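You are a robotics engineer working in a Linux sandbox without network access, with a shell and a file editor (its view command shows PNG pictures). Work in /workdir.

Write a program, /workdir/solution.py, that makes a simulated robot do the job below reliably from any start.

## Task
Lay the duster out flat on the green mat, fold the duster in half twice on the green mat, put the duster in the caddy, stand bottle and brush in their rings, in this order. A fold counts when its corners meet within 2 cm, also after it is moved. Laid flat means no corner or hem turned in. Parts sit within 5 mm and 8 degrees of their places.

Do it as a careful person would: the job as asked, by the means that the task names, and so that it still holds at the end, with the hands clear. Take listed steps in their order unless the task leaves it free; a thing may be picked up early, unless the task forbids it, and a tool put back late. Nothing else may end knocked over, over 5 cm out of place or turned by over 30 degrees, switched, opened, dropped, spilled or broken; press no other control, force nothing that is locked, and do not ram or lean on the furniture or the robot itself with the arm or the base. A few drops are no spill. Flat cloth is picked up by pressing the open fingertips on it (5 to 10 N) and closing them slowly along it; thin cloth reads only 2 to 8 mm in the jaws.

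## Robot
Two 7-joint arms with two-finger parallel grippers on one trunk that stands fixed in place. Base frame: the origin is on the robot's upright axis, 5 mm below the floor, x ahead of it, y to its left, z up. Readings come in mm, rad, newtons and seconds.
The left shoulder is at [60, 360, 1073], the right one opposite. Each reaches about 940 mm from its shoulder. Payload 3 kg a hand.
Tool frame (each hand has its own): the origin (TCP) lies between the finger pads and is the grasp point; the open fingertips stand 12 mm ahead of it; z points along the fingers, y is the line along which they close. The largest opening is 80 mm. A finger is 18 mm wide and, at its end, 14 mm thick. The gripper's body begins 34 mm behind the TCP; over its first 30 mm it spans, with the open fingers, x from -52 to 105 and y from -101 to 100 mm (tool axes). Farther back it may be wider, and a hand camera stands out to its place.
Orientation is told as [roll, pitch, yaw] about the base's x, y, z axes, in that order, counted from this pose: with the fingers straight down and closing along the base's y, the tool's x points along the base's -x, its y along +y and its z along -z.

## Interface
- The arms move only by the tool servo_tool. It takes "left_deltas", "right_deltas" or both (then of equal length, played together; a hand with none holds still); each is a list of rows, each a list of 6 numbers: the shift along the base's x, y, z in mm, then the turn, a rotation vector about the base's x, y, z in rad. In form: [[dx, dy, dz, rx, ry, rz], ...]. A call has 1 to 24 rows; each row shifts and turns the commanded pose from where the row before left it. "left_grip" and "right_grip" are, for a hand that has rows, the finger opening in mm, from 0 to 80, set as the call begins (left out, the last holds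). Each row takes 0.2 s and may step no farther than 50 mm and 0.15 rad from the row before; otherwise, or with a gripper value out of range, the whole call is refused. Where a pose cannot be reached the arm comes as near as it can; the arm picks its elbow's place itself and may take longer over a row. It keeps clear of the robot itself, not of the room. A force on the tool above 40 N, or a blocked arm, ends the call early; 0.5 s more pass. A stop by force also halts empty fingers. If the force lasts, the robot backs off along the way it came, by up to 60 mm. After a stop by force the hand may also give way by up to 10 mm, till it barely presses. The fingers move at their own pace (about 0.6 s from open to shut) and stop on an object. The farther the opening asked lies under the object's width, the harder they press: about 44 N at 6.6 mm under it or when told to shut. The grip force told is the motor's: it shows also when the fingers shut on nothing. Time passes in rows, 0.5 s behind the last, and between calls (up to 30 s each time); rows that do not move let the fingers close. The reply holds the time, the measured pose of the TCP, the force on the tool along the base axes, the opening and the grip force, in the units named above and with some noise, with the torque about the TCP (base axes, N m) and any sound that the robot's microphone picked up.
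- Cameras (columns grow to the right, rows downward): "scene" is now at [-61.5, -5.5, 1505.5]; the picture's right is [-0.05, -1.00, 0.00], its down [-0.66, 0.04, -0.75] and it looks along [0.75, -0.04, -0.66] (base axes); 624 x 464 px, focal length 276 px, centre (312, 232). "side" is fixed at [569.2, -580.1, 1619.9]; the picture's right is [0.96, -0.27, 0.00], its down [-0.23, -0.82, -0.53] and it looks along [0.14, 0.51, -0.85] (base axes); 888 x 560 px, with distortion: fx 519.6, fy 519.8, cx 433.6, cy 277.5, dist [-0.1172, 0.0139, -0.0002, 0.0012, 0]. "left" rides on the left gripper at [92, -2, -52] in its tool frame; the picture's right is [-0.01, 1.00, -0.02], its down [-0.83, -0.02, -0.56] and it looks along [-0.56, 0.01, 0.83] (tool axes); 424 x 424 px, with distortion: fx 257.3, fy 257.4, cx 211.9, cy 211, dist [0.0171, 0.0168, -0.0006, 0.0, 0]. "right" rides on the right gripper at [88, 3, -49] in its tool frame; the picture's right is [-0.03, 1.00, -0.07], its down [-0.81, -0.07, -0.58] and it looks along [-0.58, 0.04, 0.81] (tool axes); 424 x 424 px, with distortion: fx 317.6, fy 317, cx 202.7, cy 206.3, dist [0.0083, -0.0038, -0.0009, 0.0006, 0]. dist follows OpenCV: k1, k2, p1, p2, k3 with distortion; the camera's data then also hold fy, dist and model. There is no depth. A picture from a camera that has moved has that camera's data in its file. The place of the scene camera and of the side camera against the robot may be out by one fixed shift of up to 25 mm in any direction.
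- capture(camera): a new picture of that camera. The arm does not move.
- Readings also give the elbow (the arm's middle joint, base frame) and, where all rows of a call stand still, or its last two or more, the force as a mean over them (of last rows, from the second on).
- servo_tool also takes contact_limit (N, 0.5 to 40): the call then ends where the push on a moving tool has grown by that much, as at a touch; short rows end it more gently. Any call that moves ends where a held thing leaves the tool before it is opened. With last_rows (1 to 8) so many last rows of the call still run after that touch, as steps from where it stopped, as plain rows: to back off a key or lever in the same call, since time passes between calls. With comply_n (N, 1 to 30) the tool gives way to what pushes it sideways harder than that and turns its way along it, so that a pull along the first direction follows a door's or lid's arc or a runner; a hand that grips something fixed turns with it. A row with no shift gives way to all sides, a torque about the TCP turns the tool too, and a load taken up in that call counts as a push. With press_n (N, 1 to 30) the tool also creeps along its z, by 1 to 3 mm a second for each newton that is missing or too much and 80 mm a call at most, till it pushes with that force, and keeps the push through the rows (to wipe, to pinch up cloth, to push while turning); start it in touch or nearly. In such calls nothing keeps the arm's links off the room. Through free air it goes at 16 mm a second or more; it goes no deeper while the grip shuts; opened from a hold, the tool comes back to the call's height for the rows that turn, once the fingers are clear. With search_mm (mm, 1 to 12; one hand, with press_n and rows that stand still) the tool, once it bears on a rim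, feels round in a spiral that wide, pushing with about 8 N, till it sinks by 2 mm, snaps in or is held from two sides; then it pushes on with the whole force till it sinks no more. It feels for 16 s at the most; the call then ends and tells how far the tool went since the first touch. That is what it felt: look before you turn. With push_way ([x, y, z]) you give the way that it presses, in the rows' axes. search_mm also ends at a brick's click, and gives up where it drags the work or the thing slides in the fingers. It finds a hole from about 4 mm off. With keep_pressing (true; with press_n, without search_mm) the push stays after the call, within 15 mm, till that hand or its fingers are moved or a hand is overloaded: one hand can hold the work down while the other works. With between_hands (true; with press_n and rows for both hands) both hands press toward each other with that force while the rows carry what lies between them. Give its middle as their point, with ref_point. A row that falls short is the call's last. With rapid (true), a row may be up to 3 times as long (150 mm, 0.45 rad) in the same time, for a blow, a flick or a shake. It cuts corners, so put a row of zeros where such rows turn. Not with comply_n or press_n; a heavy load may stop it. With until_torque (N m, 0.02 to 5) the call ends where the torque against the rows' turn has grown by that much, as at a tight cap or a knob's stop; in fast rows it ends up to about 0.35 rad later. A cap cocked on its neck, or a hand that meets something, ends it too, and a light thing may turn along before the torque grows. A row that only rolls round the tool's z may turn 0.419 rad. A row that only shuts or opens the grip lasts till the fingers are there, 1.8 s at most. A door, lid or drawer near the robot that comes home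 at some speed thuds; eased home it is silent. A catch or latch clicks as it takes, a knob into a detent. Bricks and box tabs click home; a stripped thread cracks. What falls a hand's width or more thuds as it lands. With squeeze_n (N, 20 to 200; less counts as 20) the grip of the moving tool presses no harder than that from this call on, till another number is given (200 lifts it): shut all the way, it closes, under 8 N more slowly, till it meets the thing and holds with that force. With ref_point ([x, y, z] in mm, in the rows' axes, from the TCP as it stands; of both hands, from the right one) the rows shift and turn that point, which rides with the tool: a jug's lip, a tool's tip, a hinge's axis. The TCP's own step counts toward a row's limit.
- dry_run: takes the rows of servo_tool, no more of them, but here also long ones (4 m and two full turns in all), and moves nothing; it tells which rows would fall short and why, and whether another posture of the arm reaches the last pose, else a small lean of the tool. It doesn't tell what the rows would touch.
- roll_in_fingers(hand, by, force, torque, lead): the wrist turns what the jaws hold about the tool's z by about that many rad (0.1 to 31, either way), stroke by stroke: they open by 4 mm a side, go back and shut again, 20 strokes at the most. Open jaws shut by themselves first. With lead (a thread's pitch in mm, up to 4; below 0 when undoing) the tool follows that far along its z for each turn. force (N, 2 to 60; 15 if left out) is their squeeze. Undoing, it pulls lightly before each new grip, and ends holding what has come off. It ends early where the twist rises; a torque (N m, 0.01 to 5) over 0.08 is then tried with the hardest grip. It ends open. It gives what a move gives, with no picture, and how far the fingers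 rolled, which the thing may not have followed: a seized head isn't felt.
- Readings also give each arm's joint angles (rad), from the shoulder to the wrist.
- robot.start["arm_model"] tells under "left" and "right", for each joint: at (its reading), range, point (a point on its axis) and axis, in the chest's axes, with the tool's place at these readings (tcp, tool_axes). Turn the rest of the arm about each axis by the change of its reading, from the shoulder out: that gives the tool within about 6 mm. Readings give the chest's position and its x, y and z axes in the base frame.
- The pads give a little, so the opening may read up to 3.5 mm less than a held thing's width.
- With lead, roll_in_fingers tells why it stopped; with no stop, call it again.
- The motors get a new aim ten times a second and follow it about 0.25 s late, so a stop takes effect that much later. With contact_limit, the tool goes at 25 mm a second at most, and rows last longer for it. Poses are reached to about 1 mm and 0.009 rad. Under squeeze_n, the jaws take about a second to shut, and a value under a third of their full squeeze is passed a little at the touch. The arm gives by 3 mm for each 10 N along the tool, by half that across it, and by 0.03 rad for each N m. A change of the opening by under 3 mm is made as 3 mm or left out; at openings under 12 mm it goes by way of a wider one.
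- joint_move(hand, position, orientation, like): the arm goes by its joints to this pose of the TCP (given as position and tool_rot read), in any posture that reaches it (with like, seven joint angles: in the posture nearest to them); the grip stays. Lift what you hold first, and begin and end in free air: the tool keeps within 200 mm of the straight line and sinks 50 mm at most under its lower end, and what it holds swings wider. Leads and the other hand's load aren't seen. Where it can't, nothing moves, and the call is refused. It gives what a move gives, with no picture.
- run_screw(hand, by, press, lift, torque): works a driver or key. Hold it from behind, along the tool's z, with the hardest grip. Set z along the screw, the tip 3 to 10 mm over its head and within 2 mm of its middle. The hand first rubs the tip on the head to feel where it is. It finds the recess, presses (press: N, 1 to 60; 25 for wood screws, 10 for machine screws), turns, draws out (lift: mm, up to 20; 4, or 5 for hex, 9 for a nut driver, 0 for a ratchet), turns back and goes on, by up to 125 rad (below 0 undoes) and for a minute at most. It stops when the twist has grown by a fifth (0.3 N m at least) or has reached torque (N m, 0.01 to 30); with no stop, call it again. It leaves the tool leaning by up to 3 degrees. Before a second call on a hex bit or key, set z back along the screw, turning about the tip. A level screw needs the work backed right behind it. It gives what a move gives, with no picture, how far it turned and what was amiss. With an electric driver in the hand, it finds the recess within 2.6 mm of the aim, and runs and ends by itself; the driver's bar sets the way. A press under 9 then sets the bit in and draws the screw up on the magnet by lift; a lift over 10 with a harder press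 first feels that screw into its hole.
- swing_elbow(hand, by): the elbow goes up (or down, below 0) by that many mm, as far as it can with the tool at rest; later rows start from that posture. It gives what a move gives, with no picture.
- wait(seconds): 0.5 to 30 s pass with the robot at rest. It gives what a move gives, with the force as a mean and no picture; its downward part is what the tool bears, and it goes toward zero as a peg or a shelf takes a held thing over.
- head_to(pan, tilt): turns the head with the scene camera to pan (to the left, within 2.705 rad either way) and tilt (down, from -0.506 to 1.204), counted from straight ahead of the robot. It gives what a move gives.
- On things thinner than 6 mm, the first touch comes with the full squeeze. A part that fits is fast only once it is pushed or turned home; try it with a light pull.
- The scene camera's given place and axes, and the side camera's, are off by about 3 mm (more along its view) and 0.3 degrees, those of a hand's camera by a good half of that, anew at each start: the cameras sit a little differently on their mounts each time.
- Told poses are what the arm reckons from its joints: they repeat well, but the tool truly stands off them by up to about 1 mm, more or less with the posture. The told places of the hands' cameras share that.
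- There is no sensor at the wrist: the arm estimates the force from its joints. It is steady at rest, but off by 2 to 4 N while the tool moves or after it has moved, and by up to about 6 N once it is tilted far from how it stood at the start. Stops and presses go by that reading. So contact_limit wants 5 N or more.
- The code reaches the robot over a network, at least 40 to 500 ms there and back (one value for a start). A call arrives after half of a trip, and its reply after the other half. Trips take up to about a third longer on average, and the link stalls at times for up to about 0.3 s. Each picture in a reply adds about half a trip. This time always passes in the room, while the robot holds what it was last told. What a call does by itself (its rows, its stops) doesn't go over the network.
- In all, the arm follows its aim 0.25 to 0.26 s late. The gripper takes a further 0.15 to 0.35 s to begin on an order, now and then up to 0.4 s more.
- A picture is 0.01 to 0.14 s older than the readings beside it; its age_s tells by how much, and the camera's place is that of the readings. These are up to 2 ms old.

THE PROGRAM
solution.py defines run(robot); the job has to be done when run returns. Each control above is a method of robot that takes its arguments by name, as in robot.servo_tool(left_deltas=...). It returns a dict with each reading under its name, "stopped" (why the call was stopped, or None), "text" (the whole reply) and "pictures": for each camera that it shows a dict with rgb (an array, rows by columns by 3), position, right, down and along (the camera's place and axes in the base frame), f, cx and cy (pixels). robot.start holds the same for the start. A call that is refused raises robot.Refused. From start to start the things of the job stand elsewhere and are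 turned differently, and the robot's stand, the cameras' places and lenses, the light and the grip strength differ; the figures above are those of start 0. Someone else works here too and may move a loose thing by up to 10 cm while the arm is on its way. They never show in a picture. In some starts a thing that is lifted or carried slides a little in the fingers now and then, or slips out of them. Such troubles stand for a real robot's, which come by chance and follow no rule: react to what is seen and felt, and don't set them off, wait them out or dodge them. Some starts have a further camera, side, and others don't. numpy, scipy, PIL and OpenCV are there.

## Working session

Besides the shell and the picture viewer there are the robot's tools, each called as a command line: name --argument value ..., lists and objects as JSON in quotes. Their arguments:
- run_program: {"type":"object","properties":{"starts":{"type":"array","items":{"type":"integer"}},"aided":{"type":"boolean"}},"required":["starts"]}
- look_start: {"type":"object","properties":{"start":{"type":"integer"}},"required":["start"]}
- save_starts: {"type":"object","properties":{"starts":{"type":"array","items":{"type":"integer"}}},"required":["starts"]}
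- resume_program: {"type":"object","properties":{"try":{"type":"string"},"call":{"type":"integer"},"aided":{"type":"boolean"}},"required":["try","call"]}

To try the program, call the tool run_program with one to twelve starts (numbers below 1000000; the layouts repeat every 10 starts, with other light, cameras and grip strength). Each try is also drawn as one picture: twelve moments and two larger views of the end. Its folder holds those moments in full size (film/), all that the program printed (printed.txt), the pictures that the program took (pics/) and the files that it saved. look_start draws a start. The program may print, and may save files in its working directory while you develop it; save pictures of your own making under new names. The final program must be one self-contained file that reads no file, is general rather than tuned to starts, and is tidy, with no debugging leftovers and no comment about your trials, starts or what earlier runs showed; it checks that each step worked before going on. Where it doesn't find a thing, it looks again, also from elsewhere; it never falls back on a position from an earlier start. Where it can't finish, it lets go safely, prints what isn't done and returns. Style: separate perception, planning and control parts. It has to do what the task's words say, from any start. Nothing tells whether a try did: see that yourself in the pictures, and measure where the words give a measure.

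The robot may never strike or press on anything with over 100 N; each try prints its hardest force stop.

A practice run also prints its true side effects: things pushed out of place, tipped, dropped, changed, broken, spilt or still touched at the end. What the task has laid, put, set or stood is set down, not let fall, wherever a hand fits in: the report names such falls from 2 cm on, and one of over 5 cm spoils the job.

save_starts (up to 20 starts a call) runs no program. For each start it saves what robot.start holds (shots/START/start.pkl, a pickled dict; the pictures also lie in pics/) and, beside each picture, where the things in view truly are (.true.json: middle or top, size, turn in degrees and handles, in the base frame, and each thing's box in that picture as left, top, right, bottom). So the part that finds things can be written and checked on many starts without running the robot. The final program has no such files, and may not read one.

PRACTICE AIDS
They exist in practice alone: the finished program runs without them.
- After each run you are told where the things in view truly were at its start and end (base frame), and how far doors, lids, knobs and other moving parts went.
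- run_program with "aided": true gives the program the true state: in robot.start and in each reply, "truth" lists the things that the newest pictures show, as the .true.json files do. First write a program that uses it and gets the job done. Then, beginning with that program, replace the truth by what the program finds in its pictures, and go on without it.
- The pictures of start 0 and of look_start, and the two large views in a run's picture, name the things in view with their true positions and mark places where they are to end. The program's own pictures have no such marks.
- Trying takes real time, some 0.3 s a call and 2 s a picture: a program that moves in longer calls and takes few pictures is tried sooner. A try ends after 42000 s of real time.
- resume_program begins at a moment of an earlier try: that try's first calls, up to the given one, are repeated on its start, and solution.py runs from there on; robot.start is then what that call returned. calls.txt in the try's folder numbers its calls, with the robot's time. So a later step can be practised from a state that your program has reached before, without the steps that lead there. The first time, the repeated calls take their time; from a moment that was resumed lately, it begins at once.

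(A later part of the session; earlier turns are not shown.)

```bash
cd /workdir && cat > tmp/stages.py <<'EOF'
import os,sys,glob
from PIL import Image,ImageDraw
D=sorted(glob.glob(f'runs/{sys.argv[1]}_*'))
s=190; W=Image.new('RGB',(8*s,(len(D)+1)//2*s))
for k,d in enumerate(D):
    st=d.split('start')[1]; d+='/pics/'
    A=[n for n in sorted(os.listdir(d)) if n.endswith('.png') and 'side' not in n and int(n[:3])>0]
    sc=[i for i,n in enumerate(A) if 'scene' in n]
    i=next(i for i,n in enumerate(A[:-1]) if int(A[i+1][:3])-int(n[:3])==1 and 'scene' not in n+A[i+1] and int(n[:3])>55)
    sc=[q for q in sc if q>i+6]
    j=max(q for q,n in enumerate(A[:sc[0]]) if 'left' in n)
    picks=[A[i-2],A[i+2],A[j+1],A[sc[3]-1]]
    for c,n in enumerate(picks):
        m=Image.open(d+n).convert('RGB').crop((32,12,392,372)).resize((s,s),Image.LANCZOS); ImageDraw.Draw(m).text((3,3),f'{st} {n[:-4]}',fill=(255,255,0)); W.paste(m,(s*(c+4*(k%2)),s*(k//2)))
W.save('tmp/a.png')
EOF
python tmp/stages.py 096
```

```text
(no output)
```

View /workdir/tmp/a.png

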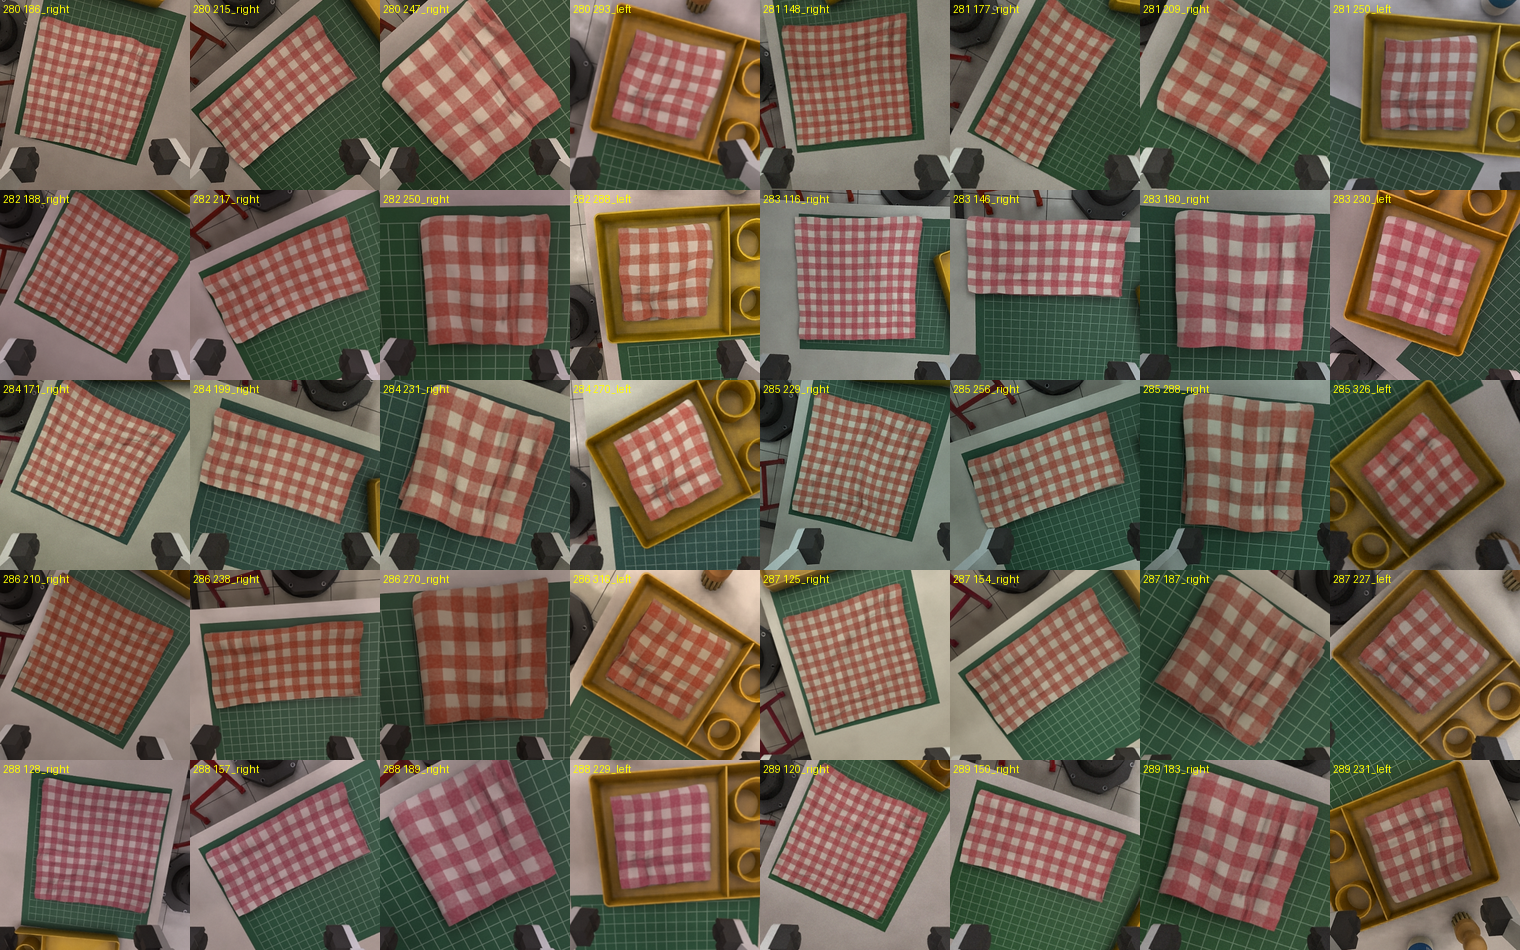

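```bash
cd /workdir && ls runs | wc -l; grep -h "SETBACK" runs/*/printed.txt | sed 's/[0-9.]\+/N/g' | cut -c1-110 | sort | uniq -c | sort -rn | head -30; echo; grep -l "held thing\|held th" runs/*/printed.txt | tr '\n' ' '; echo; echo runs with parts:; grep -l "stand bottle" runs/*/printed.txt | wc -l
```

```text
416

runs/097_start286/printed.txt 
runs with parts:
0
```

```bash
cd /workdir && grep -n "Part\b\|^BOTTLE\|^BRUSH\|^PARTS\|CADDY_RIM =\|RING_HEIGHT =\|CADDY_FLOOR =\|CADDY_HALF =" -A2 src/p1_geometry.py src/p2_perception.py | cut -c1-190 | head -50; ls runs | sed 's/_start.*//' | uniq -c | awk '{printf "%s:%s ",$2,$1}'
```

```text
src/p1_geometry.py:31:CADDY_HALF = np.array([144.5, 105.0])
src/p1_geometry.py-32-CADDY_TAPER = 2.5
src/p1_geometry.py:33:CADDY_RIM = 35.0
src/p1_geometry.py:34:CADDY_FLOOR = 4.0
src/p1_geometry.py-35-BAY_OFFSET = 40.0
src/p1_geometry.py:36:RING_HEIGHT = 40.0
src/p1_geometry.py-37-RING_OFFSET = np.array([103.0, 50.0])
src/p1_geometry.py-38-
--
src/p1_geometry.py:52:Part = namedtuple("Part", "name colour profile coloured streaked head grips rolls")
src/p1_geometry.py-53-
src/p1_geometry.py:54:BOTTLE = Part("bottle", "blue",
src/p1_geometry.py-55-              ((0, 0), (0, 24.5), (98, 24.5), (108, 20), (116, 11), (119, 11), (120, 12.3), (142, 13.5), (142, 0)),
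src/p1_geometry.py-56-              ((120, 142), (27, 47)), (), 132.0, (82.0, 58.0, 34.0), (0.0,))
src/p1_geometry.py:57:BRUSH = Part("brush", "wood",
src/p1_geometry.py-58-             ((0, 0), (0, 20), (30, 21), (46, 21), (54, 11), (68, 11), (78, 16.5), (89, 16), (95, 9), (96, 0)),
src/p1_geometry.py-59-             ((30, 95),), ((1, 29),), 82.0, (38.0, 14.0), (0.0, -0.3, 0.3))
src/p1_geometry.py:60:PARTS = (BOTTLE, BRUSH)
src/p1_geometry.py-61-
src/p1_geometry.py-62-
002:1 003:6 004:1 005:1 006:12 007:12 008:1 009:1 010:1 011:1 012:1 013:1 014:1 015:1 016:1 017:1 018:1 019:1 020:12 021:10 022:1 023:2 024:2 025:2 026:2 027:1 028:1 029:2 030:10 031:7 032:2 033:8 034:5 035:10 036:10 037:10 038:3 039:4 040:1 041:2 042:10 043:10 044:10 045:6 046:6 047:10 048:1 049:10 050:10 051:10 052:10 053:10 054:10 055:1 056:10 057:10 058:1 059:10 060:1 061:1 062:10 063:10 064:1 065:1 066:1 067:1 068:1 069:10 070:1 071:1 072:1 073:1 074:1 075:10 076:1 077:1 078:1 079:1 080:1 081:1 082:1 083:1 084:1 085:1 086:10 087:1 088:1 089:1 090:1 091:1 092:1 093:10 094:10 095:10 096:10 097:1 
```

```bash
cd /workdir && ls runs/053_start* -d | head -1 | xargs ls; grep -h "SETBACK" runs/*/log*.txt | sed 's/[0-9.]\+/N/g' | cut -c1-110 | sort | uniq -c | sort -rn | head -30; echo; grep -l "held th\|slipped" runs/*/log*.txt | tr '\n' ' '; echo; echo runs with parts:; grep -l "stand bottle" runs/*/log*.txt | sed 's/_start.*//' | uniq -c | awk '{printf "%s:%s ",$2,$1}'
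```

```text
c18.png
c19.png
c22.png
calls.txt
film
film.png
log.txt
pics
printed.txt
rec.pkl
solution.py
v01.png
v02.png
v03.png
v04.png
v05.png
v06.png
v07.png
v08.png
v09.png
v10.png
v11.png
v12.png
v13.png
v14.png
v15.png
v16.png
v17.png
v20.png
v21.png
v23.png
v24.png
v25.png
v26.png
views.pkl
     12 [N/N] SETBACK the brush is not where it was seen
     11 [ N/N] SETBACK <run_path>NSetback: no hand can get at the fallen brush
     11 [ N/N] SETBACK <run_path>NSetback: no hand can get at the fallen bottle
      9 [ N/N] SETBACK the fingers missed the brush
      7 [ N/N] SETBACK no hand has a clear way
      7 [ N/N] SETBACK a move was cut short (stopped in row N (left hand): the held thing lef
      6 [N/N] SETBACK no hand has a clear way
      4 [ N/N] SETBACK the brush was not found standing
      3 [ N/N] SETBACK the robot refused a move (it found no way there; nothing moved)
      3 [ N/N] SETBACK <run_path>NSetback: a move was cut short (stopped in row N (left hand): the held thing left the
      2 [N/N] SETBACK a move was cut short (stopped in row N (left hand): the held thing lef
      2 [ N/N] SETBACK the jaws missed the hem
      2 [ N/N] SETBACK a move was cut short (stopped in row N (left hand): the held thing left the tool; the commanded
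      2 [ N/N] SETBACK a move was cut short (stopped in row N (left hand): the held thing le
      2 [  N/ N] SETBACK the caddy was not found
      2 [  N/ N] SETBACK a move was cut short (stopped in row N (left hand): the held thing left the tool; the command
      1 [N/N] SETBACK a move was cut short (stopped in row N (right hand): the held thing le
      1 [N/N] SETBACK a move was cut short (stopped in row N (left hand): the held thing le
      1 [ N/N] SETBACK the bottle did not go into its ring
      1 [ N/N] SETBACK a move was cut short (stopped in row N (right hand): the held thing le
      1 [ N/N] SETBACK a move was cut short (stopped in row N (right hand): the force on the tool passed its limit at 
      1 [  N/N] SETBACK the caddy was not found
      1 [  N/ N] SETBACK a move was cut short (stopped in row N (left hand): the held thing lef
      1 [  N/ N] SETBACK <run_path>NSetback: a move was cut short (stopped in row N (left hand): the held thing left t

runs/032_start45/log.txt runs/033_start45/log.txt runs/033_start52/log.txt runs/042_start80/log.txt runs/043_start45/log.txt runs/043_start47/log.txt runs/043_start48/log.txt runs/043_start52/log.txt runs/044_start92/log.txt runs/044_start94/log.txt runs/046_start100/log.txt runs/046_start104/log.txt runs/047_start110/log.txt runs/047_start114/log.txt runs/062_start193/log.txt 
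runs with parts:
runs/032:2 runs/033:8 runs/042:10 runs/043:8 runs/044:10 runs/046:6 runs/047:10 runs/051:9 runs/062:10 
```

```bash
cd /workdir && for f in $(grep -l "held th\|slipped" runs/*/log*.txt); do echo "== $f"; grep -E "stand b|SETBACK.*held|TRUE part|aside " $f | grep -B1 -A1 "held th" | cut -c1-120 | sed 's/SETBACK.*stopped in/SLIP/'| head -7; done
```

```text
== runs/032_start45/log.txt
== runs/033_start45/log.txt
[  38/ 51.2] stand bottle left 2.82 [ 0.3 -0.1 -0.9] -0.0
[  45/ 62.0] SLIP row 5 (left hand): the held thing left the tool; the commanded pos
[  63/ 88.1] stand bottle left 2.82 [ 0.3 -0.1 -0.9] -0.0
[ 104/137.9] stand brush left 1.27 [ 0.9  0.2 -0.3] -0.0
[ 117/157.2] SLIP row 11 (left hand): the held thing left the tool; the commanded po
== runs/033_start52/log.txt
[  72/ 86.2] stand brush left 2.59 [ 0.4  0.2 -0.9] -0.0
[  83/ 99.8] SLIP row 11 (left hand): the held thing left the tool; the commanded po
== runs/042_start80/log.txt
[ 410/328.2] stand bottle left 2.82 [ 0.3 -0.1 -0.9] -0.0
[ 417/337.8] SLIP row 5 (left hand): the held thing left the tool; the commanded pos
[ 433/359.1] stand brush left 2.66 [ 0.3 -0.1 -0.9] -0.0
== runs/043_start45/log.txt
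[  55/ 59.5] stand bottle left 2.82 [ 0.3 -0.1 -0.9] -0.0
[  65/ 74.2] SLIP row 8 (left hand): the held thing left the too
[  90/105.3]   TRUE part [ 47.8 432.5] [ 43.2 357.3  43.7] 112 [ 1.9 -2.1 -1.9]
== runs/043_start47/log.txt
[ 168/175.7] stand brush left 2.65 [ 0.3 -0.1 -0.9] -0.0
[ 179/191.8] SLIP row 18 (left hand): the held thing left the to
[ 200/215.2]   TRUE part [ -6.7 280.6] [-87.2 285.1  23.7] 91 [-0.9  1.7  6.7]
== runs/043_start48/log.txt
[ 239/258.7] stand brush left 2.59 [ 0.4  0.2 -0.9] -0.0
[ 251/273.7] SLIP row 13 (left hand): the held thing left the to
[ 270/293.8]   TRUE part [ 11.9 326.2] [-43.4 306.4  24.6] 91 [-2.5 -0.7 -3.5]
== runs/043_start52/log.txt
[ 234/259.3] stand brush left 2.59 [ 0.4  0.2 -0.9] -0.0
[ 244/272.5] SLIP row 6 (left hand): the held thing left the too
[ 268/296.1]   TRUE part [-74.  476.5] [-179.7  817.8   20.8] 91 None
== runs/044_start92/log.txt
[1124/937.4] aside left 38.0 0.88 [ 0.5  0.1 -0.9] [-0.4  0.3 -0.9] [-30.3 103.5  22.7]
[1143/965.3] SLIP row 12 (left hand): the held thing le
[1158/984.1]   TRUE part [ -3. 140.] [ 393.2 -110.4   20.9] 91 None
== runs/044_start94/log.txt
[ 963/813.3] aside left 14.0 1.83 [-0.1  0.  -1. ] [-0.1  0.  -1. ] [-123.3  506.2   23. ]
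[ 982/844.3] SLIP row 6 (left hand): the held thing lef
[1003/871.4]   TRUE part [-130.4  496.2] [-100.7  477.3   20.6] 91 [-1.1 -3.2 -3.8]
--
[1334/1227.7] aside left 38.0 1.66 [-0.1  0.  -1. ] [ 0.1  0.  -1. ] [-99.5 522.7  23. ]
[1345/1248.4] SLIP row 5 (left hand): the held thing lef
[1361/1270.6]   TRUE part [-96.5 528.1] [-89.1 526.9  20.6] 91 [-0.  -3.  -4.3]
== runs/046_start100/log.txt
[ 122/136.6] stand brush left 2.38 [ 0.4  0.2 -0.9] [-78.8  37.5  59.8]
[ 138/157.5] SLIP row 15 (left hand): the held thing le
[ 156/180.0]   TRUE part [ -4.3 288.2] [-70.4 263.4  25.4] 91 [-17.1   5.4  19. ]
--
[ 562/638.8] aside right 38.0 2.25 [-0.1 -0.  -1. ] [ 0.2 -0.  -1. ] [-80.2  83.2  23. ]
[ 580/670.5] SLIP row 7 (right hand): the held thing le
== runs/046_start104/log.txt
[  61/ 70.8] stand bottle left 2.82 [ 0.3 -0.  -0.9] [-0.1 37.7 59.9]
[  74/ 89.6] SLIP row 4 (left hand): the held thing lef
[  98/117.6]   TRUE part [ 52.1 491.7] [ 52.2 501.9  71.3] 0 [0.6 3.1 0.4]
[ 100/117.6] stand bottle left 2.82 [ 0.3 -0.  -0.9] [ 0.2 37.8 59.9]
[ 113/136.0] SLIP row 4 (left hand): the held thing lef
[ 135/163.8]   TRUE part [ 53.4 495.6] [ 52.1 502.9  71.3] 0 [-0.7  3.3  0.4]
[ 138/163.8] stand bottle left 2.82 [ 0.3 -0.  -0.9] [-0.2 38.2 59.9]
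== runs/047_start110/log.txt
[ 736/470.5] stand bottle left 2.82 [ 0.3 -0.1 -0.9] [ 0.4 44.7 59.9]
[ 750/486.8] SLIP row 4 (left hand): the held thing lef
[ 771/511.6]   TRUE part [ 62.3 491.9] [ 63.1 504.4  70.7] 0 [-3.5  2.   1.5]
== runs/047_start114/log.txt
[ 649/377.6] stand bottle left 2.82 [ 0.3 -0.  -0.9] [-0.5 37.  59.9]
[ 660/393.5] SLIP row 4 (left hand): the held thing lef
[ 680/416.3]   TRUE part [ 47.4 497.2] [ 49.6 507.2  70.5] 0 [-4.7  3.9  2.1]
[ 682/416.3] stand bottle left 2.82 [ 0.3 -0.  -0.9] [-0.5 38.4 59.9]
[ 694/432.3] SLIP row 4 (left hand): the held thing lef
[ 713/453.7]   TRUE part [ 48.2 501.8] [ 49.9 513.2  70.5] 0 [-4.4  3.3 -0.7]
== runs/062_start193/log.txt
[ 993/594.7] stand brush right 2.34 [ 0.5  0.5 -0.7] [-84.6  30.5  59.4]
[1009/617.7] SLIP row 4 (right hand): the held thing le
[1033/649.4]   TRUE part [-48.6 486. ] [-115.5  510.5   20.8] 91 [-4.1  2.9 -4.2]
```

```bash
cd /workdir && cat tmp/opt3.py; echo ----; python tmp/opt3.py 095 2>&1 | tail -50
```

```text
import sys; sys.path.insert(0,'/workdir/dev')
from rs import *
from scipy.optimize import minimize
# parameters: sheet lap y, right lap x, left lap x, strip lap x, strip lap y
E=np.array([[-1,0,.5,0,-.5,0],[0,1,0,0,0,0],[0,0,0,.6,0,-.4],[0,0,1,0,1,0],[0,0,0,1,0,1]],float)
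v=lambda q:stk(q)[[0,3,2],:2].ravel()
def laps(f):
    g={'np':np}; [exec(l,g) for l in open(f) if l.startswith(('SHEET_LAPS','STRIP_LAP'))]; L=g['SHEET_LAPS']; return np.array([L['left'][1],L['right'][0],L['left'][0],*g['STRIP_LAP']])
now=laps('/workdir/src/p5_job.py'); A=[];H=[]
for run in sys.argv[1:]:
    l=laps(glob.glob(f'/workdir/runs/{run}_*')[0]+'/solution.py')-(np.array([0,-.8,1,1.6,0]) if run<'094' else 0)
    for s,r in recs([run]):
        if 'bay' in r: A.append(np.r_[v(r['fold2']),v(r['bay'])]+np.tile((now-l)@E,2)); H.append(stk(r['bay'])[2,2])
A=np.array(A); H=np.array(H); print(len(A),now); print(A.mean(0)); print(A.std(0))
rng=np.random.default_rng(0); N=30000; k=rng.integers(len(A),size=N)
Z=A.mean(0)+.75*(A[k]-A.mean(0))+rng.multivariate_normal(np.zeros(12),np.cov(A.T),N)*.66
def gaps(l):
    X=(Z+np.tile(l@E,2)).reshape(-1,2,3,2); X=np.concatenate([X,np.zeros((len(X),2,1,2))],2)
    return np.linalg.norm(X[:,:,:,None]-X[:,:,None],axis=-1).max((2,3)),np.hypot(np.linalg.norm(X[:,1,2],axis=-1),H[k])
def cost(l):
    g,d=gaps(l); s=lambda x:1/(1+np.exp(-(x-20)*2)); return 100*(.6*s(g[:,0]).mean()+s(g[:,1]).mean()+.1*s(d).mean())
r=minimize(cost,np.zeros(5))
for l in (r.x,np.zeros(5)): g,d=gaps(np.array(l)); print(np.round(now+l,1),((g>20).mean(0)*100),(d>20).mean())
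----
10 [-6.2  5.8  0.8  3.2  3.3]
[ 8.1  5.9  6.3  5.6  4.3  0.9 11.1  0.2  6.4  1.5  0.2 -1. ]
[2.  3.9 3.8 2.1 2.9 3.2 2.3 4.  5.1 6.5 4.6 5.4]
[-5.4  7.6  1.2  2.8  4.3] [0.8 2.8] 0.4324
[-6.2  5.8  0.8  3.2  3.3] [0.4 3.7] 0.4159333333333333
```

```bash
cd /workdir && sed -n 303,350p src/p5_job.py; cat dev/x10.py; cat dev/dec.py
```

```text
                    log("tug sheet")  #D
                    self.stroke(pair.plans, 0.0, 10, 6, 8)
                    continue
            corners = four_tips(quad.outline)
            corners = np.where(length(corners - quad.corners)[:, None] < 20, quad.corners, corners)
            targets = rectangle(self.planner.spread_place(self.lane()), DUSTER_SIDE / 2)
            tugs += 1
            if tugs % 7:
                self.tug(self.planner.next_tug(corners, targets))
            else:
                missing = shortfalls(corners, targets).sum(axis=1) + 2 * quad.bluntness
                self.pluck(self.planner.pluck(corner_tip(corners, missing.argmax())))
        raise Setback("the duster does not come flat")

    def scoop(self, plans):
        """Lifts the overhanging hem into the open jaws."""
        for plan in plans:
            self.approach(plan, alone=plan is plans[0])
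        self.rig.move({plan.hand: plan.poses[1:SCOOP_POSES - 1] for plan in plans}, step=20)
        self.rig.move({plan.hand: [plan.poses[SCOOP_POSES - 1]] for plan in plans}, step=10)

    def grip_hem(self, plans, ply):
        """Shuts the jaws on what they have scooped up, and backs out if that is too thin."""
        rig, hands = self.rig, [plan.hand for plan in plans]
        rig.pause(hands, 2, grip=0)
        log("scooped", [(rig.opening(hand), rig.pose(hand).point, (rig.pose(hand).axes[1] * 10).round()) for hand in hands])  #D
        peek(self, hands); rec(f"scoop{ply.height / LAYER:.0f}", hands=hands)  #D
        if min(map(rig.opening, hands)) < ply.thickness:
            rig.pause(hands, 3, grip=WIDE_OPEN)
            rig.move({plan.hand: plan.poses[SCOOP_POSES - 1::-1] for plan in plans}, step=12)
            raise Setback("the jaws missed the hem")

    def lay_hem(self, plans, shifts, ply):
        """Takes the hem along the rest of its arc, shifted, and lets it go."""
        rig, hands = self.rig, [plan.hand for plan in plans]
        paths = {plan.hand: shifted_plan(plan, at(shift)).poses[-2:] for plan, shift in zip(plans, shifts)}
        rig.move(paths, step=12)
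        log("release", np.round(shifts).tolist(), [(rig.opening(p.hand), rig.pose(p.hand).point - p.poses[-1].point) for p in plans])  #D
        peek(self, hands); rec(f"release{ply.height / LAYER:.0f}", hands=hands)  #D
        rig.pause(hands, 2, grip=ply.release)
        rig.rise(hands, 70, step=12)

    def corner_miss(self, hand, expected, height):
        """How far from the expected place the hand's camera sees the far corner on its side. Zero if it is hidden."""
        corner = find_corner(self.rig.look(hand), self.table, expected, SIDE[hand], height)
        log("corner", hand, expected, corner); _G.setdefault("seen", {})[hand] = corner  #D
        return corner - expected

def hook_task(job, left): return left == 2
import sys; sys.path.insert(0,'/workdir/dev')
from rs import *
R=list(recs([a for a in sys.argv[1:] if a[0]!='-'])); P=(lambda *a:None) if '-q' in sys.argv else print
def loc(q,h,n):
    p,A=q['pose'][h]; d=(q['C'][n]-p); nn=A[:,1]*np.sign(A[0,1]); w=np.cross([0,1,0],nn); return np.array([-d@w, abs(d[1])])
def stat(T): print('mean',I(np.mean(T,0))); print('sd',np.std(T,0))
T=[]
for s,r in R:
    if 'fold1' not in r: continue
    for k,(h,n,f) in enumerate((('right',0,1),('left',3,2))):
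        M,E,F=(r[x] for x in ('miss1','release1','fold1')); p=E['pose'][h][0]
        row=[*loc(E,h,n),M['seen'][h][0]-M['C'][f,0],*M['misses'][k],*np.diff([q['C'][f,0] for q in (M,E,F)]),F['C'][n,0]-p[0],*(F['C'][n]-F['C'][f])]; T.append(row)
        P(s,J(E,h),'held',I(row[:2]),'err',I(row[2]),'miss',I(row[3:5]),'drag',I(row[5:7]),'t-x',I(row[7]),'gap',I(row[8:]))
stat(T); T=[]
for s,r in R:
    if 'fold2' not in r: continue
    h='right'; S0,M,E,F=(r[x] for x in ('scoop2','miss2','release2','fold2')); p=E['pose'][h][0]; far=lambda q:q['C'][[0,1],:2].mean(0)
    row=[*(loc(S0,h,3)+loc(S0,h,2))/2,*(M['seen']['left']-far(M)),*M['misses'][0],*np.diff([far(q)[0] for q in (M,E,F)]),*(F['C'][[2,3]].mean(0)-p)[:2],*stk(F)[[0,3,2],:2].ravel()]; T.append(row)
    P(s,J(E,h)[2:],'held',I(row[:2]),'err',I(row[2:4]),'miss',I(row[4:6]),'drag',I(row[6:8]),'t-x',I(row[8:10]),'|',S(F))
stat(T); T=[]
for s,r in R:
    if 'bay' not in r: continue
    d=lambda a,b:(stk(r[a])-stk(r[b]))[[0,3,2],:2].ravel(); T.append([*d('bay','fold2'),*stk(r['bay'])[[0,3,2],:2].ravel()])
    P(s,'edge',I(d('edge4','fold2')),'stow',I(d('bay','edge4')),'| bay',S(r['bay']),'off',I(r['bay']['off']),f"{r['bay']['yaw']:+.2f}")
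stat(T)
```

```bash
cd /workdir && cat dev/rs.py; python dev/dec.py 093 094 095 | tail -32 | cut -c1-200
```

```text
import sys,glob,pickle,numpy as np
from scipy.spatial.distance import cdist
np.set_printoptions(precision=1,suppress=True,linewidth=200,legacy='1.25')
def I(v): return ','.join(f'{x:+.0f}' for x in np.ravel(v))
def stk(r):
    C=r['C']; d=C.mean(0)-r['centre']; a=np.arctan2(d[1],d[0])-np.pi/4; c,s=np.cos(a),np.sin(a)
    return (C-C[1])@np.array([[c,-s,0],[s,c,0],[0,0,1]])
def S(r):
    D=stk(r); return ' '.join(I(D[i,:2]) for i in (0,3,2))+f" ={cdist(D[:,:2],D[:,:2]).max():.0f}/{cdist(D,D).max():.0f}"
def J(r,h):
    p,A=r['pose'][h]; n=A[:,1]*np.sign(A[0,1]); return f"{h[0]} z{p[2]:.0f} d{np.arctan2(np.hypot(*n[:2]),n[2]):.1f} s{np.arcsin(np.cross([0,0,1],n)@A[:,2]/np.hypot(*n[:2])):+.1f}"
def norm(R):
    if 'flat' in R:
        C=R['flat']['C'][:,:2]; o=[int((C@d).argmax()) for d in ((-1,-1),(1,-1),(1,1),(-1,1))]
        for r in R.values():
            if r.get('C') is not None: r['C']=r['C'][o]
    return R
def recs(names):
    for n in names:
        for d in sorted(glob.glob(f'/workdir/runs/{n}_*')):
            try: yield d.split('start')[-1],norm(pickle.load(open(d+'/rec.pkl','rb')))
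            except FileNotFoundError: print(d,'no rec')
if __name__=='__main__':
    R=list(recs([a for a in sys.argv[1:] if a[0]!='-'])); Q='-q' in sys.argv; P=(lambda *a:None) if Q else print
    print('fold1'); T=[]
    for s,r in R:
        if 'fold1' not in r: print(s,'-'); continue
        o=[]; row=[]
        for k,(h,n,f) in enumerate((('right',0,1),('left',3,2))):
            p=r['release1']['pose'][h][0]; C=r['fold1']['C']; row+=[*(C[n]-C[f])]
            o.append(f"{J(r['release1'],h)} hem{r['miss1']['hems'][k]:.0f} miss {I(r['miss1']['misses'][k])} l{r['release1']['C'][n,2]-p[2]:.0f} t-x {C[n,0]-p[0]:.0f} gap {I(C[n]-C[f])}")
        P(s,' | '.join(o)); T.append(row)
    print('mean',np.mean(T,0),'sd',np.std(T,0)); print('fold2'); T=[]
    for s,r in R:
        if 'fold2' not in r: print(s,'-'); continue
        h=r['release2']['hands'][0]; p=r['release2']['pose'][h][0]; C=r['fold2']['C']; T.append(stk(r['fold2'])[[0,3,2],:2].ravel())
        P(s,J(r['release2'],h),f"w{r['scoop2']['w'][h]} err{I(r['edge2']['err'][0])} yaw{r['edge2']['yaw']:+.2f} miss",I(r['miss2']['misses'][0]),'held',I(r['release2']['C'][3]-p),I(r['release2']['C'][2]-p),'t-x',I((C[3]-p)[:2]),'|',S(r['fold2']))
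    print('mean',np.mean(T,0),'sd',np.std(T,0)); print('stow'); T=[]; U=[]
    for s,r in R:
        if 'bay' not in r: print(s,'-'); continue
        h=r['release4']['hands'][0]; T.append(stk(r['bay'])[[0,3,2],:2].ravel()); U.append(T[-1]-stk(r['fold2'])[[0,3,2],:2].ravel())
        P(s,J(r['release4'],h),f"w{r['scoop4']['w'][h]} edge",S(r['edge4']),'| bay',S(r['bay']),'off',I(r['bay']['off']),f"{r['bay']['yaw']:+.2f}")
    print('mean',np.mean(T,0),'sd',np.std(T,0)); print('change',np.mean(U,0),'sd',np.std(U,0))
272 z40 d1.9 s-0.2 held +16,+54 err -1,+4 miss +2,-8 drag +1,+1 t-x +20,+61 | +7,+3 +3,+7 +3,+3 =8/19
273 z42 d1.9 s-0.2 held +17,+56 err -3,+5 miss -7,+0 drag +3,+0 t-x +32,+64 | +11,-3 +6,+6 +9,+7 =11/22
274 z40 d1.9 s-0.2 held +21,+59 err +0,+5 miss -6,-6 drag +4,+3 t-x +31,+64 | +6,-2 +10,+1 -0,+8 =13/21
275 z42 d1.9 s-0.2 held +16,+53 err -4,+6 miss -11,-0 drag +0,+0 t-x +28,+57 | +8,-2 +2,+2 +5,-2 =8/19
276 z42 d1.9 s-0.2 held +13,+53 err +0,-3 miss -1,-19 drag -0,+0 t-x +25,+60 | +9,+8 +15,+7 +8,+4 =16/21
277 z43 d1.9 s-0.2 held +21,+48 err -2,+2 miss -8,+2 drag +1,+1 t-x +25,+62 | +10,+2 +6,+4 +3,+1 =10/20
278 z42 d1.9 s-0.2 held +15,+51 err +0,-2 miss -3,-9 drag +0,+0 t-x +25,+58 | +9,+7 +10,+2 +7,-1 =12/19
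279 z41 d1.9 s-0.2 held +20,+52 err -0,+2 miss -4,+6 drag +0,+0 t-x +21,+63 | +4,+3 +2,+5 +0,+3 =6/20
mean +17,+53,-1,+1,-5,-3,+1,+1,+27,+61,+7,+3,+9,+3,+5,+4
sd [5.2 4.4 1.3 2.9 5.8 6.6 1.3 0.8 5.6 3.  2.5 4.1 4.6 3.9 3.9 3.6]
260 edge +0,+0,-2,+4,-4,+6 stow +2,-1,+2,-4,-1,-4 | bay +6,-0 +9,+5 -3,+9 =13/18 off +1,+1 -0.05
261 edge +1,+1,+1,+2,-3,+5 stow -0,-4,-5,-5,-6,-7 | bay +9,+2 +2,+6 -3,+6 =13/20 off -4,+3 -0.02
262 edge +2,+2,+1,+2,-0,+4 stow +2,-10,-2,-12,-4,-8 | bay +6,-6 +13,-14 -3,+2 =22/24 off -5,-0 -0.03
263 edge +1,+2,-1,+3,-3,+5 stow -0,-7,-5,-1,-9,-6 | bay +8,-4 -1,+2 -9,+6 =20/23 off -4,+2 -0.04
264 edge +1,+1,+0,+3,-4,+4 stow -2,-7,-6,-6,-10,-8 | bay +4,-2 -0,+2 -11,+4 =16/22 off -1,+4 -0.02
265 edge +0,+2,-0,+6,-5,+8 stow +2,-1,-1,-6,-4,-10 | bay +6,-3 +11,-7 -4,-3 =15/19 off -5,+3 +0.00
266 edge +1,-1,-3,+3,-4,+5 stow +3,-5,-2,-6,+0,-9 | bay +10,+4 +15,+4 +7,+2 =16/24 off -4,-1 +0.03
267 edge +1,-0,-1,+3,-5,+5 stow +2,-2,-1,-0,+1,-1 | bay +9,+7 +8,+5 -2,+8 =11/19 off -6,+2 -0.00
268 edge -0,+0,-1,+2,-3,+4 stow +3,-6,-1,-7,+2,-6 | bay +11,+3 +11,-2 +8,-4 =12/21 off +0,-6 -0.01
269 edge +1,-1,+0,+2,-2,+3 stow -6,-1,-7,-4,-9,-5 | bay +5,+4 +8,-2 +5,+3 =9/18 off -2,+4 -0.05
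270 edge +0,+3,-0,+4,-1,+6 stow +6,-14,+6,-19,+4,-17 | bay +13,-7 +14,-13 +8,-12 =19/25 off -2,-7 -0.03
271 edge +1,+1,-0,+3,-3,+6 stow +1,-10,+2,-10,-2,-12 | bay +9,-3 +9,-4 +1,-5 =10/21 off -3,-7 -0.02
272 edge +2,+1,+1,+2,-3,+5 stow +2,-4,-2,-1,-2,-1 | bay +11,-0 +2,+8 -3,+8 =16/20 off -1,-0 +0.02
273 edge +1,+1,-0,+2,-1,+3 stow +2,-6,+2,-2,-2,-5 | bay +14,-8 +8,+6 +6,+5 =16/20 off -2,+3 +0.01
274 edge +2,+3,+3,+5,+0,+6 stow +3,-8,+0,-14,-0,-10 | bay +12,-6 +13,-9 -0,+3 =18/25 off -1,-5 -0.02
275 edge +3,+1,+1,+4,-2,+6 stow -0,-4,-2,-6,-4,-6 | bay +10,-6 +1,-0 -1,-2 =12/19 off -2,+1 -0.02
276 edge +0,-0,-2,+3,-3,+6 stow +2,-3,+0,-5,-1,-7 | bay +11,+5 +13,+5 +4,+4 =14/19 off +1,-2 -0.00
277 edge +1,+1,-1,+3,-4,+5 stow -0,-5,-2,-3,-3,-1 | bay +11,-2 +3,+5 -3,+4 =16/20 off -4,-1 -0.01
278 edge +1,+0,+1,+3,-3,+6 stow +2,-6,-3,-6,-2,-6 | bay +12,+2 +8,-1 +2,-1 =12/19 off +3,-3 -0.01
279 edge +3,+2,+2,+5,-0,+6 stow -2,-10,-4,-10,-9,-10 | bay +5,-5 -0,+1 -8,-1 =14/21 off -4,-4 -0.05
mean +2,-5,-2,-3,-6,-2,+9,-1,+7,-0,-0,+2
sd [2.3 2.8 3.  4.4 3.8 3.6 2.9 4.3 5.2 6.2 5.5 5.1]
```

```bash
cd /workdir && cmp solution.py runs/096_start286/solution.py && echo same && df -h . | tail -1
```

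```text
same
/dev/vda        252G   18G   64G  22% /
```

run_program --starts '[290,291,292,293,294,295,296,297,298,299]'

```text
start 290: the program ran to its end; ended at 582 s after 266 calls; force stops 0; side effects: none; picture: runs/098_start290/film.png
truly, at the start (base frame, mm): duster middle [757.0, -393.0, 763.0], its own corners [[747.0, -414.0, 747.0], [868.0, -434.0, 748.0], [732.0, -291.0, 749.0], [609.0, -460.0, 749.0]], 36% lying open; green mat top [772.0, -140.0, 745.0], turned -85.0 degrees; caddy top [666.0, 158.0, 749.0], turned -84.0 degrees; caddy middle [706.0, 162.0, 765.0], turned -84.0 degrees; shelf cleaner bottle middle [794.0, 369.0, 816.0], turned -98.0 degrees; round shelf brush middle [667.0, 312.0, 793.0], turned -75.0 degrees
truly, at the end (base frame, mm): duster middle [663.0, 162.0, 763.0], its own corners [[587.0, 87.0, 761.0], [591.0, 92.0, 752.0], [604.0, 82.0, 768.0], [596.0, 87.0, 766.0]], 23% lying open; green mat top [772.0, -140.0, 745.0], turned -85.0 degrees; caddy top [666.0, 158.0, 749.0], turned -84.0 degrees; caddy middle [706.0, 162.0, 765.0], turned -84.0 degrees; shelf cleaner bottle middle [803.0, 221.0, 820.0], turned -109.0 degrees; round shelf brush middle [815.0, 121.0, 797.0], turned -82.0 degrees
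truly, parts that move: ceiling light switch turns from -7 (shut) to 7 (open) degrees: 7 at the start, 7 to 7 on the way, 7 at the end; shelf light switch turns from -7 (shut) to 7 (open) degrees: 7 at the start, 7 to 7 on the way, 7 at the end

start 291: the program ran to its end; ended at 695 s after 303 calls; force stops 0; side effects: none; picture: runs/098_start291/film.png
truly, at the start (base frame, mm): duster middle [824.0, -272.0, 763.0], its own corners [[815.0, -294.0, 745.0], [937.0, -311.0, 745.0], [765.0, -173.0, 747.0], [689.0, -323.0, 748.0]], 32% lying open; green mat top [754.0, 8.0, 742.0], turned -80.0 degrees; caddy top [721.0, 304.0, 746.0], turned -60.0 degrees; caddy middle [755.0, 324.0, 762.0], turned -60.0 degrees; shelf cleaner bottle middle [732.0, 488.0, 813.0], turned -61.0 degrees; round shelf brush middle [619.0, 444.0, 790.0], turned -88.0 degrees
truly, at the end (base frame, mm): duster middle [722.0, 301.0, 760.0], its own corners [[687.0, 196.0, 759.0], [696.0, 202.0, 749.0], [701.0, 202.0, 768.0], [689.0, 199.0, 766.0]], 26% lying open; green mat top [754.0, 8.0, 742.0], turned -80.0 degrees; caddy top [721.0, 303.0, 746.0], turned -60.0 degrees; caddy middle [756.0, 323.0, 762.0], turned -60.0 degrees; shelf cleaner bottle middle [820.0, 417.0, 817.0], turned -90.0 degrees; round shelf brush middle [869.0, 331.0, 794.0], turned -84.0 degrees; shelf light switch middle [741.0, -610.0, 1145.0], turned to 7.0 degrees (shut -7.0, open 7.0); ceiling light switch middle [768.0, -605.0, 1145.0], turned to 7.0 degrees (shut -7.0, open 7.0)
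truly, parts that move: shelf light switch turns from -7 (shut) to 7 (open) degrees: 7 at the start, 7 to 7 on the way, 7 at the end; ceiling light switch turns from -7 (shut) to 7 (open) degrees: 7 at the start, 7 to 7 on the way, 7 at the end

start 292: the program ran to its end; ended at 584 s after 281 calls; force stops 0; side effects: none; picture: runs/098_start292/film.png
truly, at the start (base frame, mm): duster middle [795.0, -375.0, 764.0], its own corners [[777.0, -391.0, 747.0], [872.0, -480.0, 748.0], [825.0, -267.0, 749.0], [646.0, -338.0, 750.0]], 34% lying open; green mat top [766.0, -156.0, 745.0], turned -94.0 degrees; caddy top [714.0, 167.0, 749.0], turned -95.0 degrees; caddy middle [754.0, 163.0, 765.0], turned -95.0 degrees; shelf cleaner bottle middle [860.0, 314.0, 816.0], turned -81.0 degrees; round shelf brush middle [728.0, 339.0, 793.0], turned -88.0 degrees
truly, at the end (base frame, mm): duster middle [716.0, 168.0, 762.0], its own corners [[628.0, 103.0, 759.0], [635.0, 107.0, 752.0], [640.0, 102.0, 769.0], [634.0, 107.0, 765.0]], 24% lying open; green mat top [766.0, -156.0, 745.0], turned -94.0 degrees; caddy top [714.0, 167.0, 749.0], turned -95.0 degrees; caddy middle [754.0, 163.0, 765.0], turned -95.0 degrees; shelf cleaner bottle middle [861.0, 205.0, 820.0], turned -88.0 degrees; round shelf brush middle [852.0, 103.0, 797.0], turned -107.0 degrees; shelf light switch middle [598.0, -751.0, 1148.0], turned to 7.0 degrees (shut -7.0, open 7.0); ceiling light switch middle [625.0, -753.0, 1148.0], turned to 7.0 degrees (shut -7.0, open 7.0)
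truly, parts that move: shelf light switch turns from -7 (shut) to 7 (open) degrees: 7 at the start, 7 to 7 on the way, 7 at the end; ceiling light switch turns from -7 (shut) to 7 (open) degrees: 7 at the start, 7 to 7 on the way, 7 at the end

start 293: the program ran to its end; ended at 592 s after 265 calls; force stops 0; side effects: none; picture: runs/098_start293/film.png
truly, at the start (base frame, mm): duster middle [597.0, -685.0, 766.0], its own corners [[579.0, -695.0, 751.0], [664.0, -781.0, 749.0], [639.0, -544.0, 752.0], [443.0, -654.0, 751.0]], 34% lying open; green mat top [666.0, -400.0, 747.0], turned -98.0 degrees; caddy top [678.0, -126.0, 751.0], turned -76.0 degrees; caddy middle [716.0, -116.0, 767.0], turned -76.0 degrees; shelf cleaner bottle middle [786.0, 93.0, 818.0], turned -71.0 degrees; round shelf brush middle [681.0, 102.0, 795.0], turned -79.0 degrees
truly, at the end (base frame, mm): duster middle [679.0, -123.0, 765.0], its own corners [[622.0, -218.0, 759.0], [627.0, -211.0, 754.0], [625.0, -209.0, 773.0], [624.0, -213.0, 768.0]], 25% lying open; green mat top [666.0, -400.0, 747.0], turned -98.0 degrees; caddy top [678.0, -126.0, 751.0], turned -76.0 degrees; caddy middle [716.0, -116.0, 767.0], turned -76.0 degrees; shelf cleaner bottle middle [803.0, -44.0, 822.0], turned -79.0 degrees; round shelf brush middle [828.0, -140.0, 799.0], turned -96.0 degrees

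start 294: the program ran to its end; ended at 540 s after 247 calls; force stops 0; side effects: none; picture: runs/098_start294/film.png
truly, at the start (base frame, mm): duster middle [687.0, -403.0, 756.0], its own corners [[671.0, -418.0, 742.0], [751.0, -511.0, 742.0], [724.0, -240.0, 744.0], [542.0, -360.0, 743.0]], 42% lying open; green mat top [748.0, -194.0, 739.0], turned -96.0 degrees; caddy top [718.0, 86.0, 743.0], turned -72.0 degrees; caddy middle [756.0, 99.0, 759.0], turned -72.0 degrees; shelf cleaner bottle middle [854.0, 301.0, 810.0], turned -112.0 degrees; round shelf brush middle [746.0, 310.0, 787.0], turned -135.0 degrees
truly, at the end (base frame, mm): duster middle [720.0, 86.0, 756.0], its own corners [[667.0, -9.0, 755.0], [677.0, -6.0, 746.0], [675.0, -5.0, 766.0], [664.0, -7.0, 762.0]], 26% lying open; green mat top [748.0, -194.0, 739.0], turned -96.0 degrees; caddy top [718.0, 86.0, 743.0], turned -72.0 degrees; caddy middle [756.0, 98.0, 759.0], turned -72.0 degrees; shelf cleaner bottle middle [838.0, 178.0, 814.0], turned -121.0 degrees; round shelf brush middle [870.0, 84.0, 791.0], turned -121.0 degrees; ceiling light switch middle [584.0, -785.0, 1142.0], turned to 7.0 degrees (shut -7.0, open 7.0)
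truly, parts that move: ceiling light switch turns from -7 (shut) to 7 (open) degrees: 7 at the start, 7 to 7 on the way, 7 at the end; shelf light switch turns from -7 (shut) to 7 (open) degrees: 7 at the start, 7 to 7 on the way, 7 at the end

start 295: the program ran to its end; ended at 704 s after 331 calls; force stops 0; side effects: none; picture: runs/098_start295/film.png
truly, at the start (base frame, mm): duster middle [831.0, -393.0, 756.0], its own corners [[811.0, -406.0, 739.0], [896.0, -488.0, 739.0], [844.0, -273.0, 741.0], [685.0, -360.0, 741.0]], 33% lying open; green mat top [770.0, -208.0, 736.0], turned -89.0 degrees; caddy top [757.0, 81.0, 740.0], turned -79.0 degrees; caddy middle [796.0, 88.0, 756.0], turned -79.0 degrees; shelf cleaner bottle middle [813.0, 277.0, 807.0], turned -110.0 degrees; round shelf brush middle [689.0, 265.0, 784.0], turned -75.0 degrees
truly, at the end (base frame, mm): duster middle [758.0, 79.0, 754.0], its own corners [[695.0, -9.0, 750.0], [703.0, -5.0, 743.0], [704.0, -3.0, 762.0], [705.0, -7.0, 757.0]], 24% lying open; green mat top [770.0, -208.0, 736.0], turned -89.0 degrees; caddy top [757.0, 81.0, 740.0], turned -79.0 degrees; caddy middle [796.0, 88.0, 756.0], turned -79.0 degrees; shelf cleaner bottle middle [887.0, 157.0, 811.0], turned -117.0 degrees; round shelf brush middle [908.0, 57.0, 788.0], turned -76.0 degrees

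start 296: the program ran to its end; ended at 741 s after 328 calls; force stops 0; side effects: none; picture: runs/098_start296/film.png
truly, at the start (base frame, mm): duster middle [766.0, -407.0, 751.0], its own corners [[746.0, -419.0, 734.0], [843.0, -494.0, 734.0], [769.0, -278.0, 735.0], [605.0, -402.0, 736.0]], 34% lying open; green mat top [775.0, -153.0, 731.0], turned -90.0 degrees; caddy top [710.0, 172.0, 735.0], turned -90.0 degrees; caddy middle [750.0, 172.0, 751.0], turned -90.0 degrees; shelf cleaner bottle middle [845.0, 347.0, 802.0], turned -115.0 degrees; round shelf brush middle [703.0, 339.0, 779.0], turned -67.0 degrees
truly, at the end (base frame, mm): duster middle [712.0, 171.0, 749.0], its own corners [[634.0, 94.0, 743.0], [644.0, 103.0, 738.0], [643.0, 100.0, 755.0], [636.0, 95.0, 751.0]], 25% lying open; green mat top [775.0, -153.0, 731.0], turned -90.0 degrees; caddy top [710.0, 172.0, 735.0], turned -90.0 degrees; caddy middle [750.0, 172.0, 751.0], turned -90.0 degrees; shelf cleaner bottle middle [854.0, 220.0, 806.0], turned -124.0 degrees; round shelf brush middle [853.0, 122.0, 783.0], turned -85.0 degrees; shelf light switch middle [650.0, -758.0, 1134.0], turned to 7.0 degrees (shut -7.0, open 7.0)
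truly, parts that move: shelf light switch turns from -7 (shut) to 7 (open) degrees: 7 at the start, 7 to 7 on the way, 7 at the end; ceiling light switch turns from -7 (shut) to 7 (open) degrees: 7 at the start, 7 to 7 on the way, 7 at the end

start 297: the program ran to its end; ended at 651 s after 260 calls; force stops 0; side effects: none; picture: runs/098_start297/film.png
truly, at the start (base frame, mm): duster middle [817.0, -388.0, 759.0], its own corners [[807.0, -412.0, 742.0], [927.0, -447.0, 742.0], [790.0, -278.0, 744.0], [664.0, -430.0, 744.0]], 35% lying open; green mat top [762.0, -110.0, 740.0], turned -84.0 degrees; caddy top [655.0, 175.0, 743.0], turned -81.0 degrees; caddy middle [694.0, 181.0, 759.0], turned -81.0 degrees; shelf cleaner bottle middle [783.0, 353.0, 810.0], turned -99.0 degrees; round shelf brush middle [634.0, 378.0, 787.0], turned -112.0 degrees
truly, at the end (base frame, mm): duster middle [655.0, 175.0, 759.0], its own corners [[596.0, 84.0, 750.0], [604.0, 99.0, 746.0], [598.0, 89.0, 764.0], [597.0, 90.0, 758.0]], 24% lying open; green mat top [762.0, -110.0, 740.0], turned -84.0 degrees; caddy top [655.0, 175.0, 743.0], turned -81.0 degrees; caddy middle [694.0, 181.0, 759.0], turned -81.0 degrees; shelf cleaner bottle middle [788.0, 245.0, 814.0], turned -107.0 degrees; round shelf brush middle [804.0, 146.0, 791.0], turned -124.0 degrees

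start 298: the program ran to its end; ended at 552 s after 260 calls; force stops 0; side effects: none; picture: runs/098_start298/film.png
truly, at the start (base frame, mm): duster middle [813.0, -329.0, 762.0], its own corners [[803.0, -354.0, 745.0], [920.0, -368.0, 745.0], [783.0, -219.0, 746.0], [662.0, -387.0, 747.0]], 35% lying open; green mat top [752.0, -72.0, 742.0], turned -85.0 degrees; caddy top [723.0, 235.0, 746.0], turned -83.0 degrees; caddy middle [763.0, 240.0, 762.0], turned -83.0 degrees; shelf cleaner bottle middle [771.0, 434.0, 813.0], turned -61.0 degrees; round shelf brush middle [642.0, 387.0, 790.0], turned -78.0 degrees
truly, at the end (base frame, mm): duster middle [725.0, 235.0, 760.0], its own corners [[660.0, 145.0, 755.0], [671.0, 149.0, 749.0], [661.0, 159.0, 767.0], [659.0, 148.0, 763.0]], 25% lying open; green mat top [752.0, -72.0, 742.0], turned -85.0 degrees; caddy top [723.0, 235.0, 746.0], turned -83.0 degrees; caddy middle [763.0, 240.0, 762.0], turned -83.0 degrees; shelf cleaner bottle middle [858.0, 302.0, 817.0], turned -70.0 degrees; round shelf brush middle [871.0, 204.0, 794.0], turned -94.0 degrees; shelf light switch middle [682.0, -686.0, 1145.0], turned to 7.0 degrees (shut -7.0, open 7.0); ceiling light switch middle [709.0, -684.0, 1145.0], turned to 7.0 degrees (shut -7.0, open 7.0)
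truly, parts that move: shelf light switch turns from -7 (shut) to 7 (open) degrees: 7 at the start, 7 to 7 on the way, 7 at the end; ceiling light switch turns from -7 (shut) to 7 (open) degrees: 7 at the start, 7 to 7 on the way, 7 at the end

start 299: the program ran to its end; ended at 592 s after 261 calls; force stops 0; side effects: none; picture: runs/098_start299/film.png
truly, at the start (base frame, mm): duster middle [689.0, -484.0, 767.0], its own corners [[679.0, -502.0, 752.0], [801.0, -534.0, 752.0], [644.0, -389.0, 752.0], [542.0, -527.0, 754.0]], 34% lying open; green mat top [719.0, -251.0, 749.0], turned -100.0 degrees; caddy top [740.0, 66.0, 753.0], turned -107.0 degrees; caddy middle [778.0, 54.0, 769.0], turned -107.0 degrees; shelf cleaner bottle middle [866.0, 224.0, 820.0], turned -104.0 degrees; round shelf brush middle [769.0, 231.0, 797.0], turned -86.0 degrees
truly, at the end (base frame, mm): duster middle [742.0, 69.0, 765.0], its own corners [[645.0, 21.0, 761.0], [656.0, 22.0, 756.0], [650.0, 18.0, 774.0], [646.0, 19.0, 769.0]], 25% lying open; green mat top [719.0, -251.0, 749.0], turned -100.0 degrees; caddy top [740.0, 66.0, 753.0], turned -107.0 degrees; caddy middle [778.0, 54.0, 769.0], turned -107.0 degrees; shelf cleaner bottle middle [890.0, 70.0, 824.0], turned -113.0 degrees; round shelf brush middle [862.0, -24.0, 801.0], turned -99.0 degrees; shelf light switch middle [492.0, -825.0, 1152.0], turned to 7.0 degrees (shut -7.0, open 7.0)
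truly, parts that move: shelf light switch turns from -7 (shut) to 7 (open) degrees: 7 at the start, 7 to 7 on the way, 7 at the end; ceiling light switch turns from -7 (shut) to 7 (open) degrees: 7 at the start, 7 to 7 on the way, 7 at the end
```

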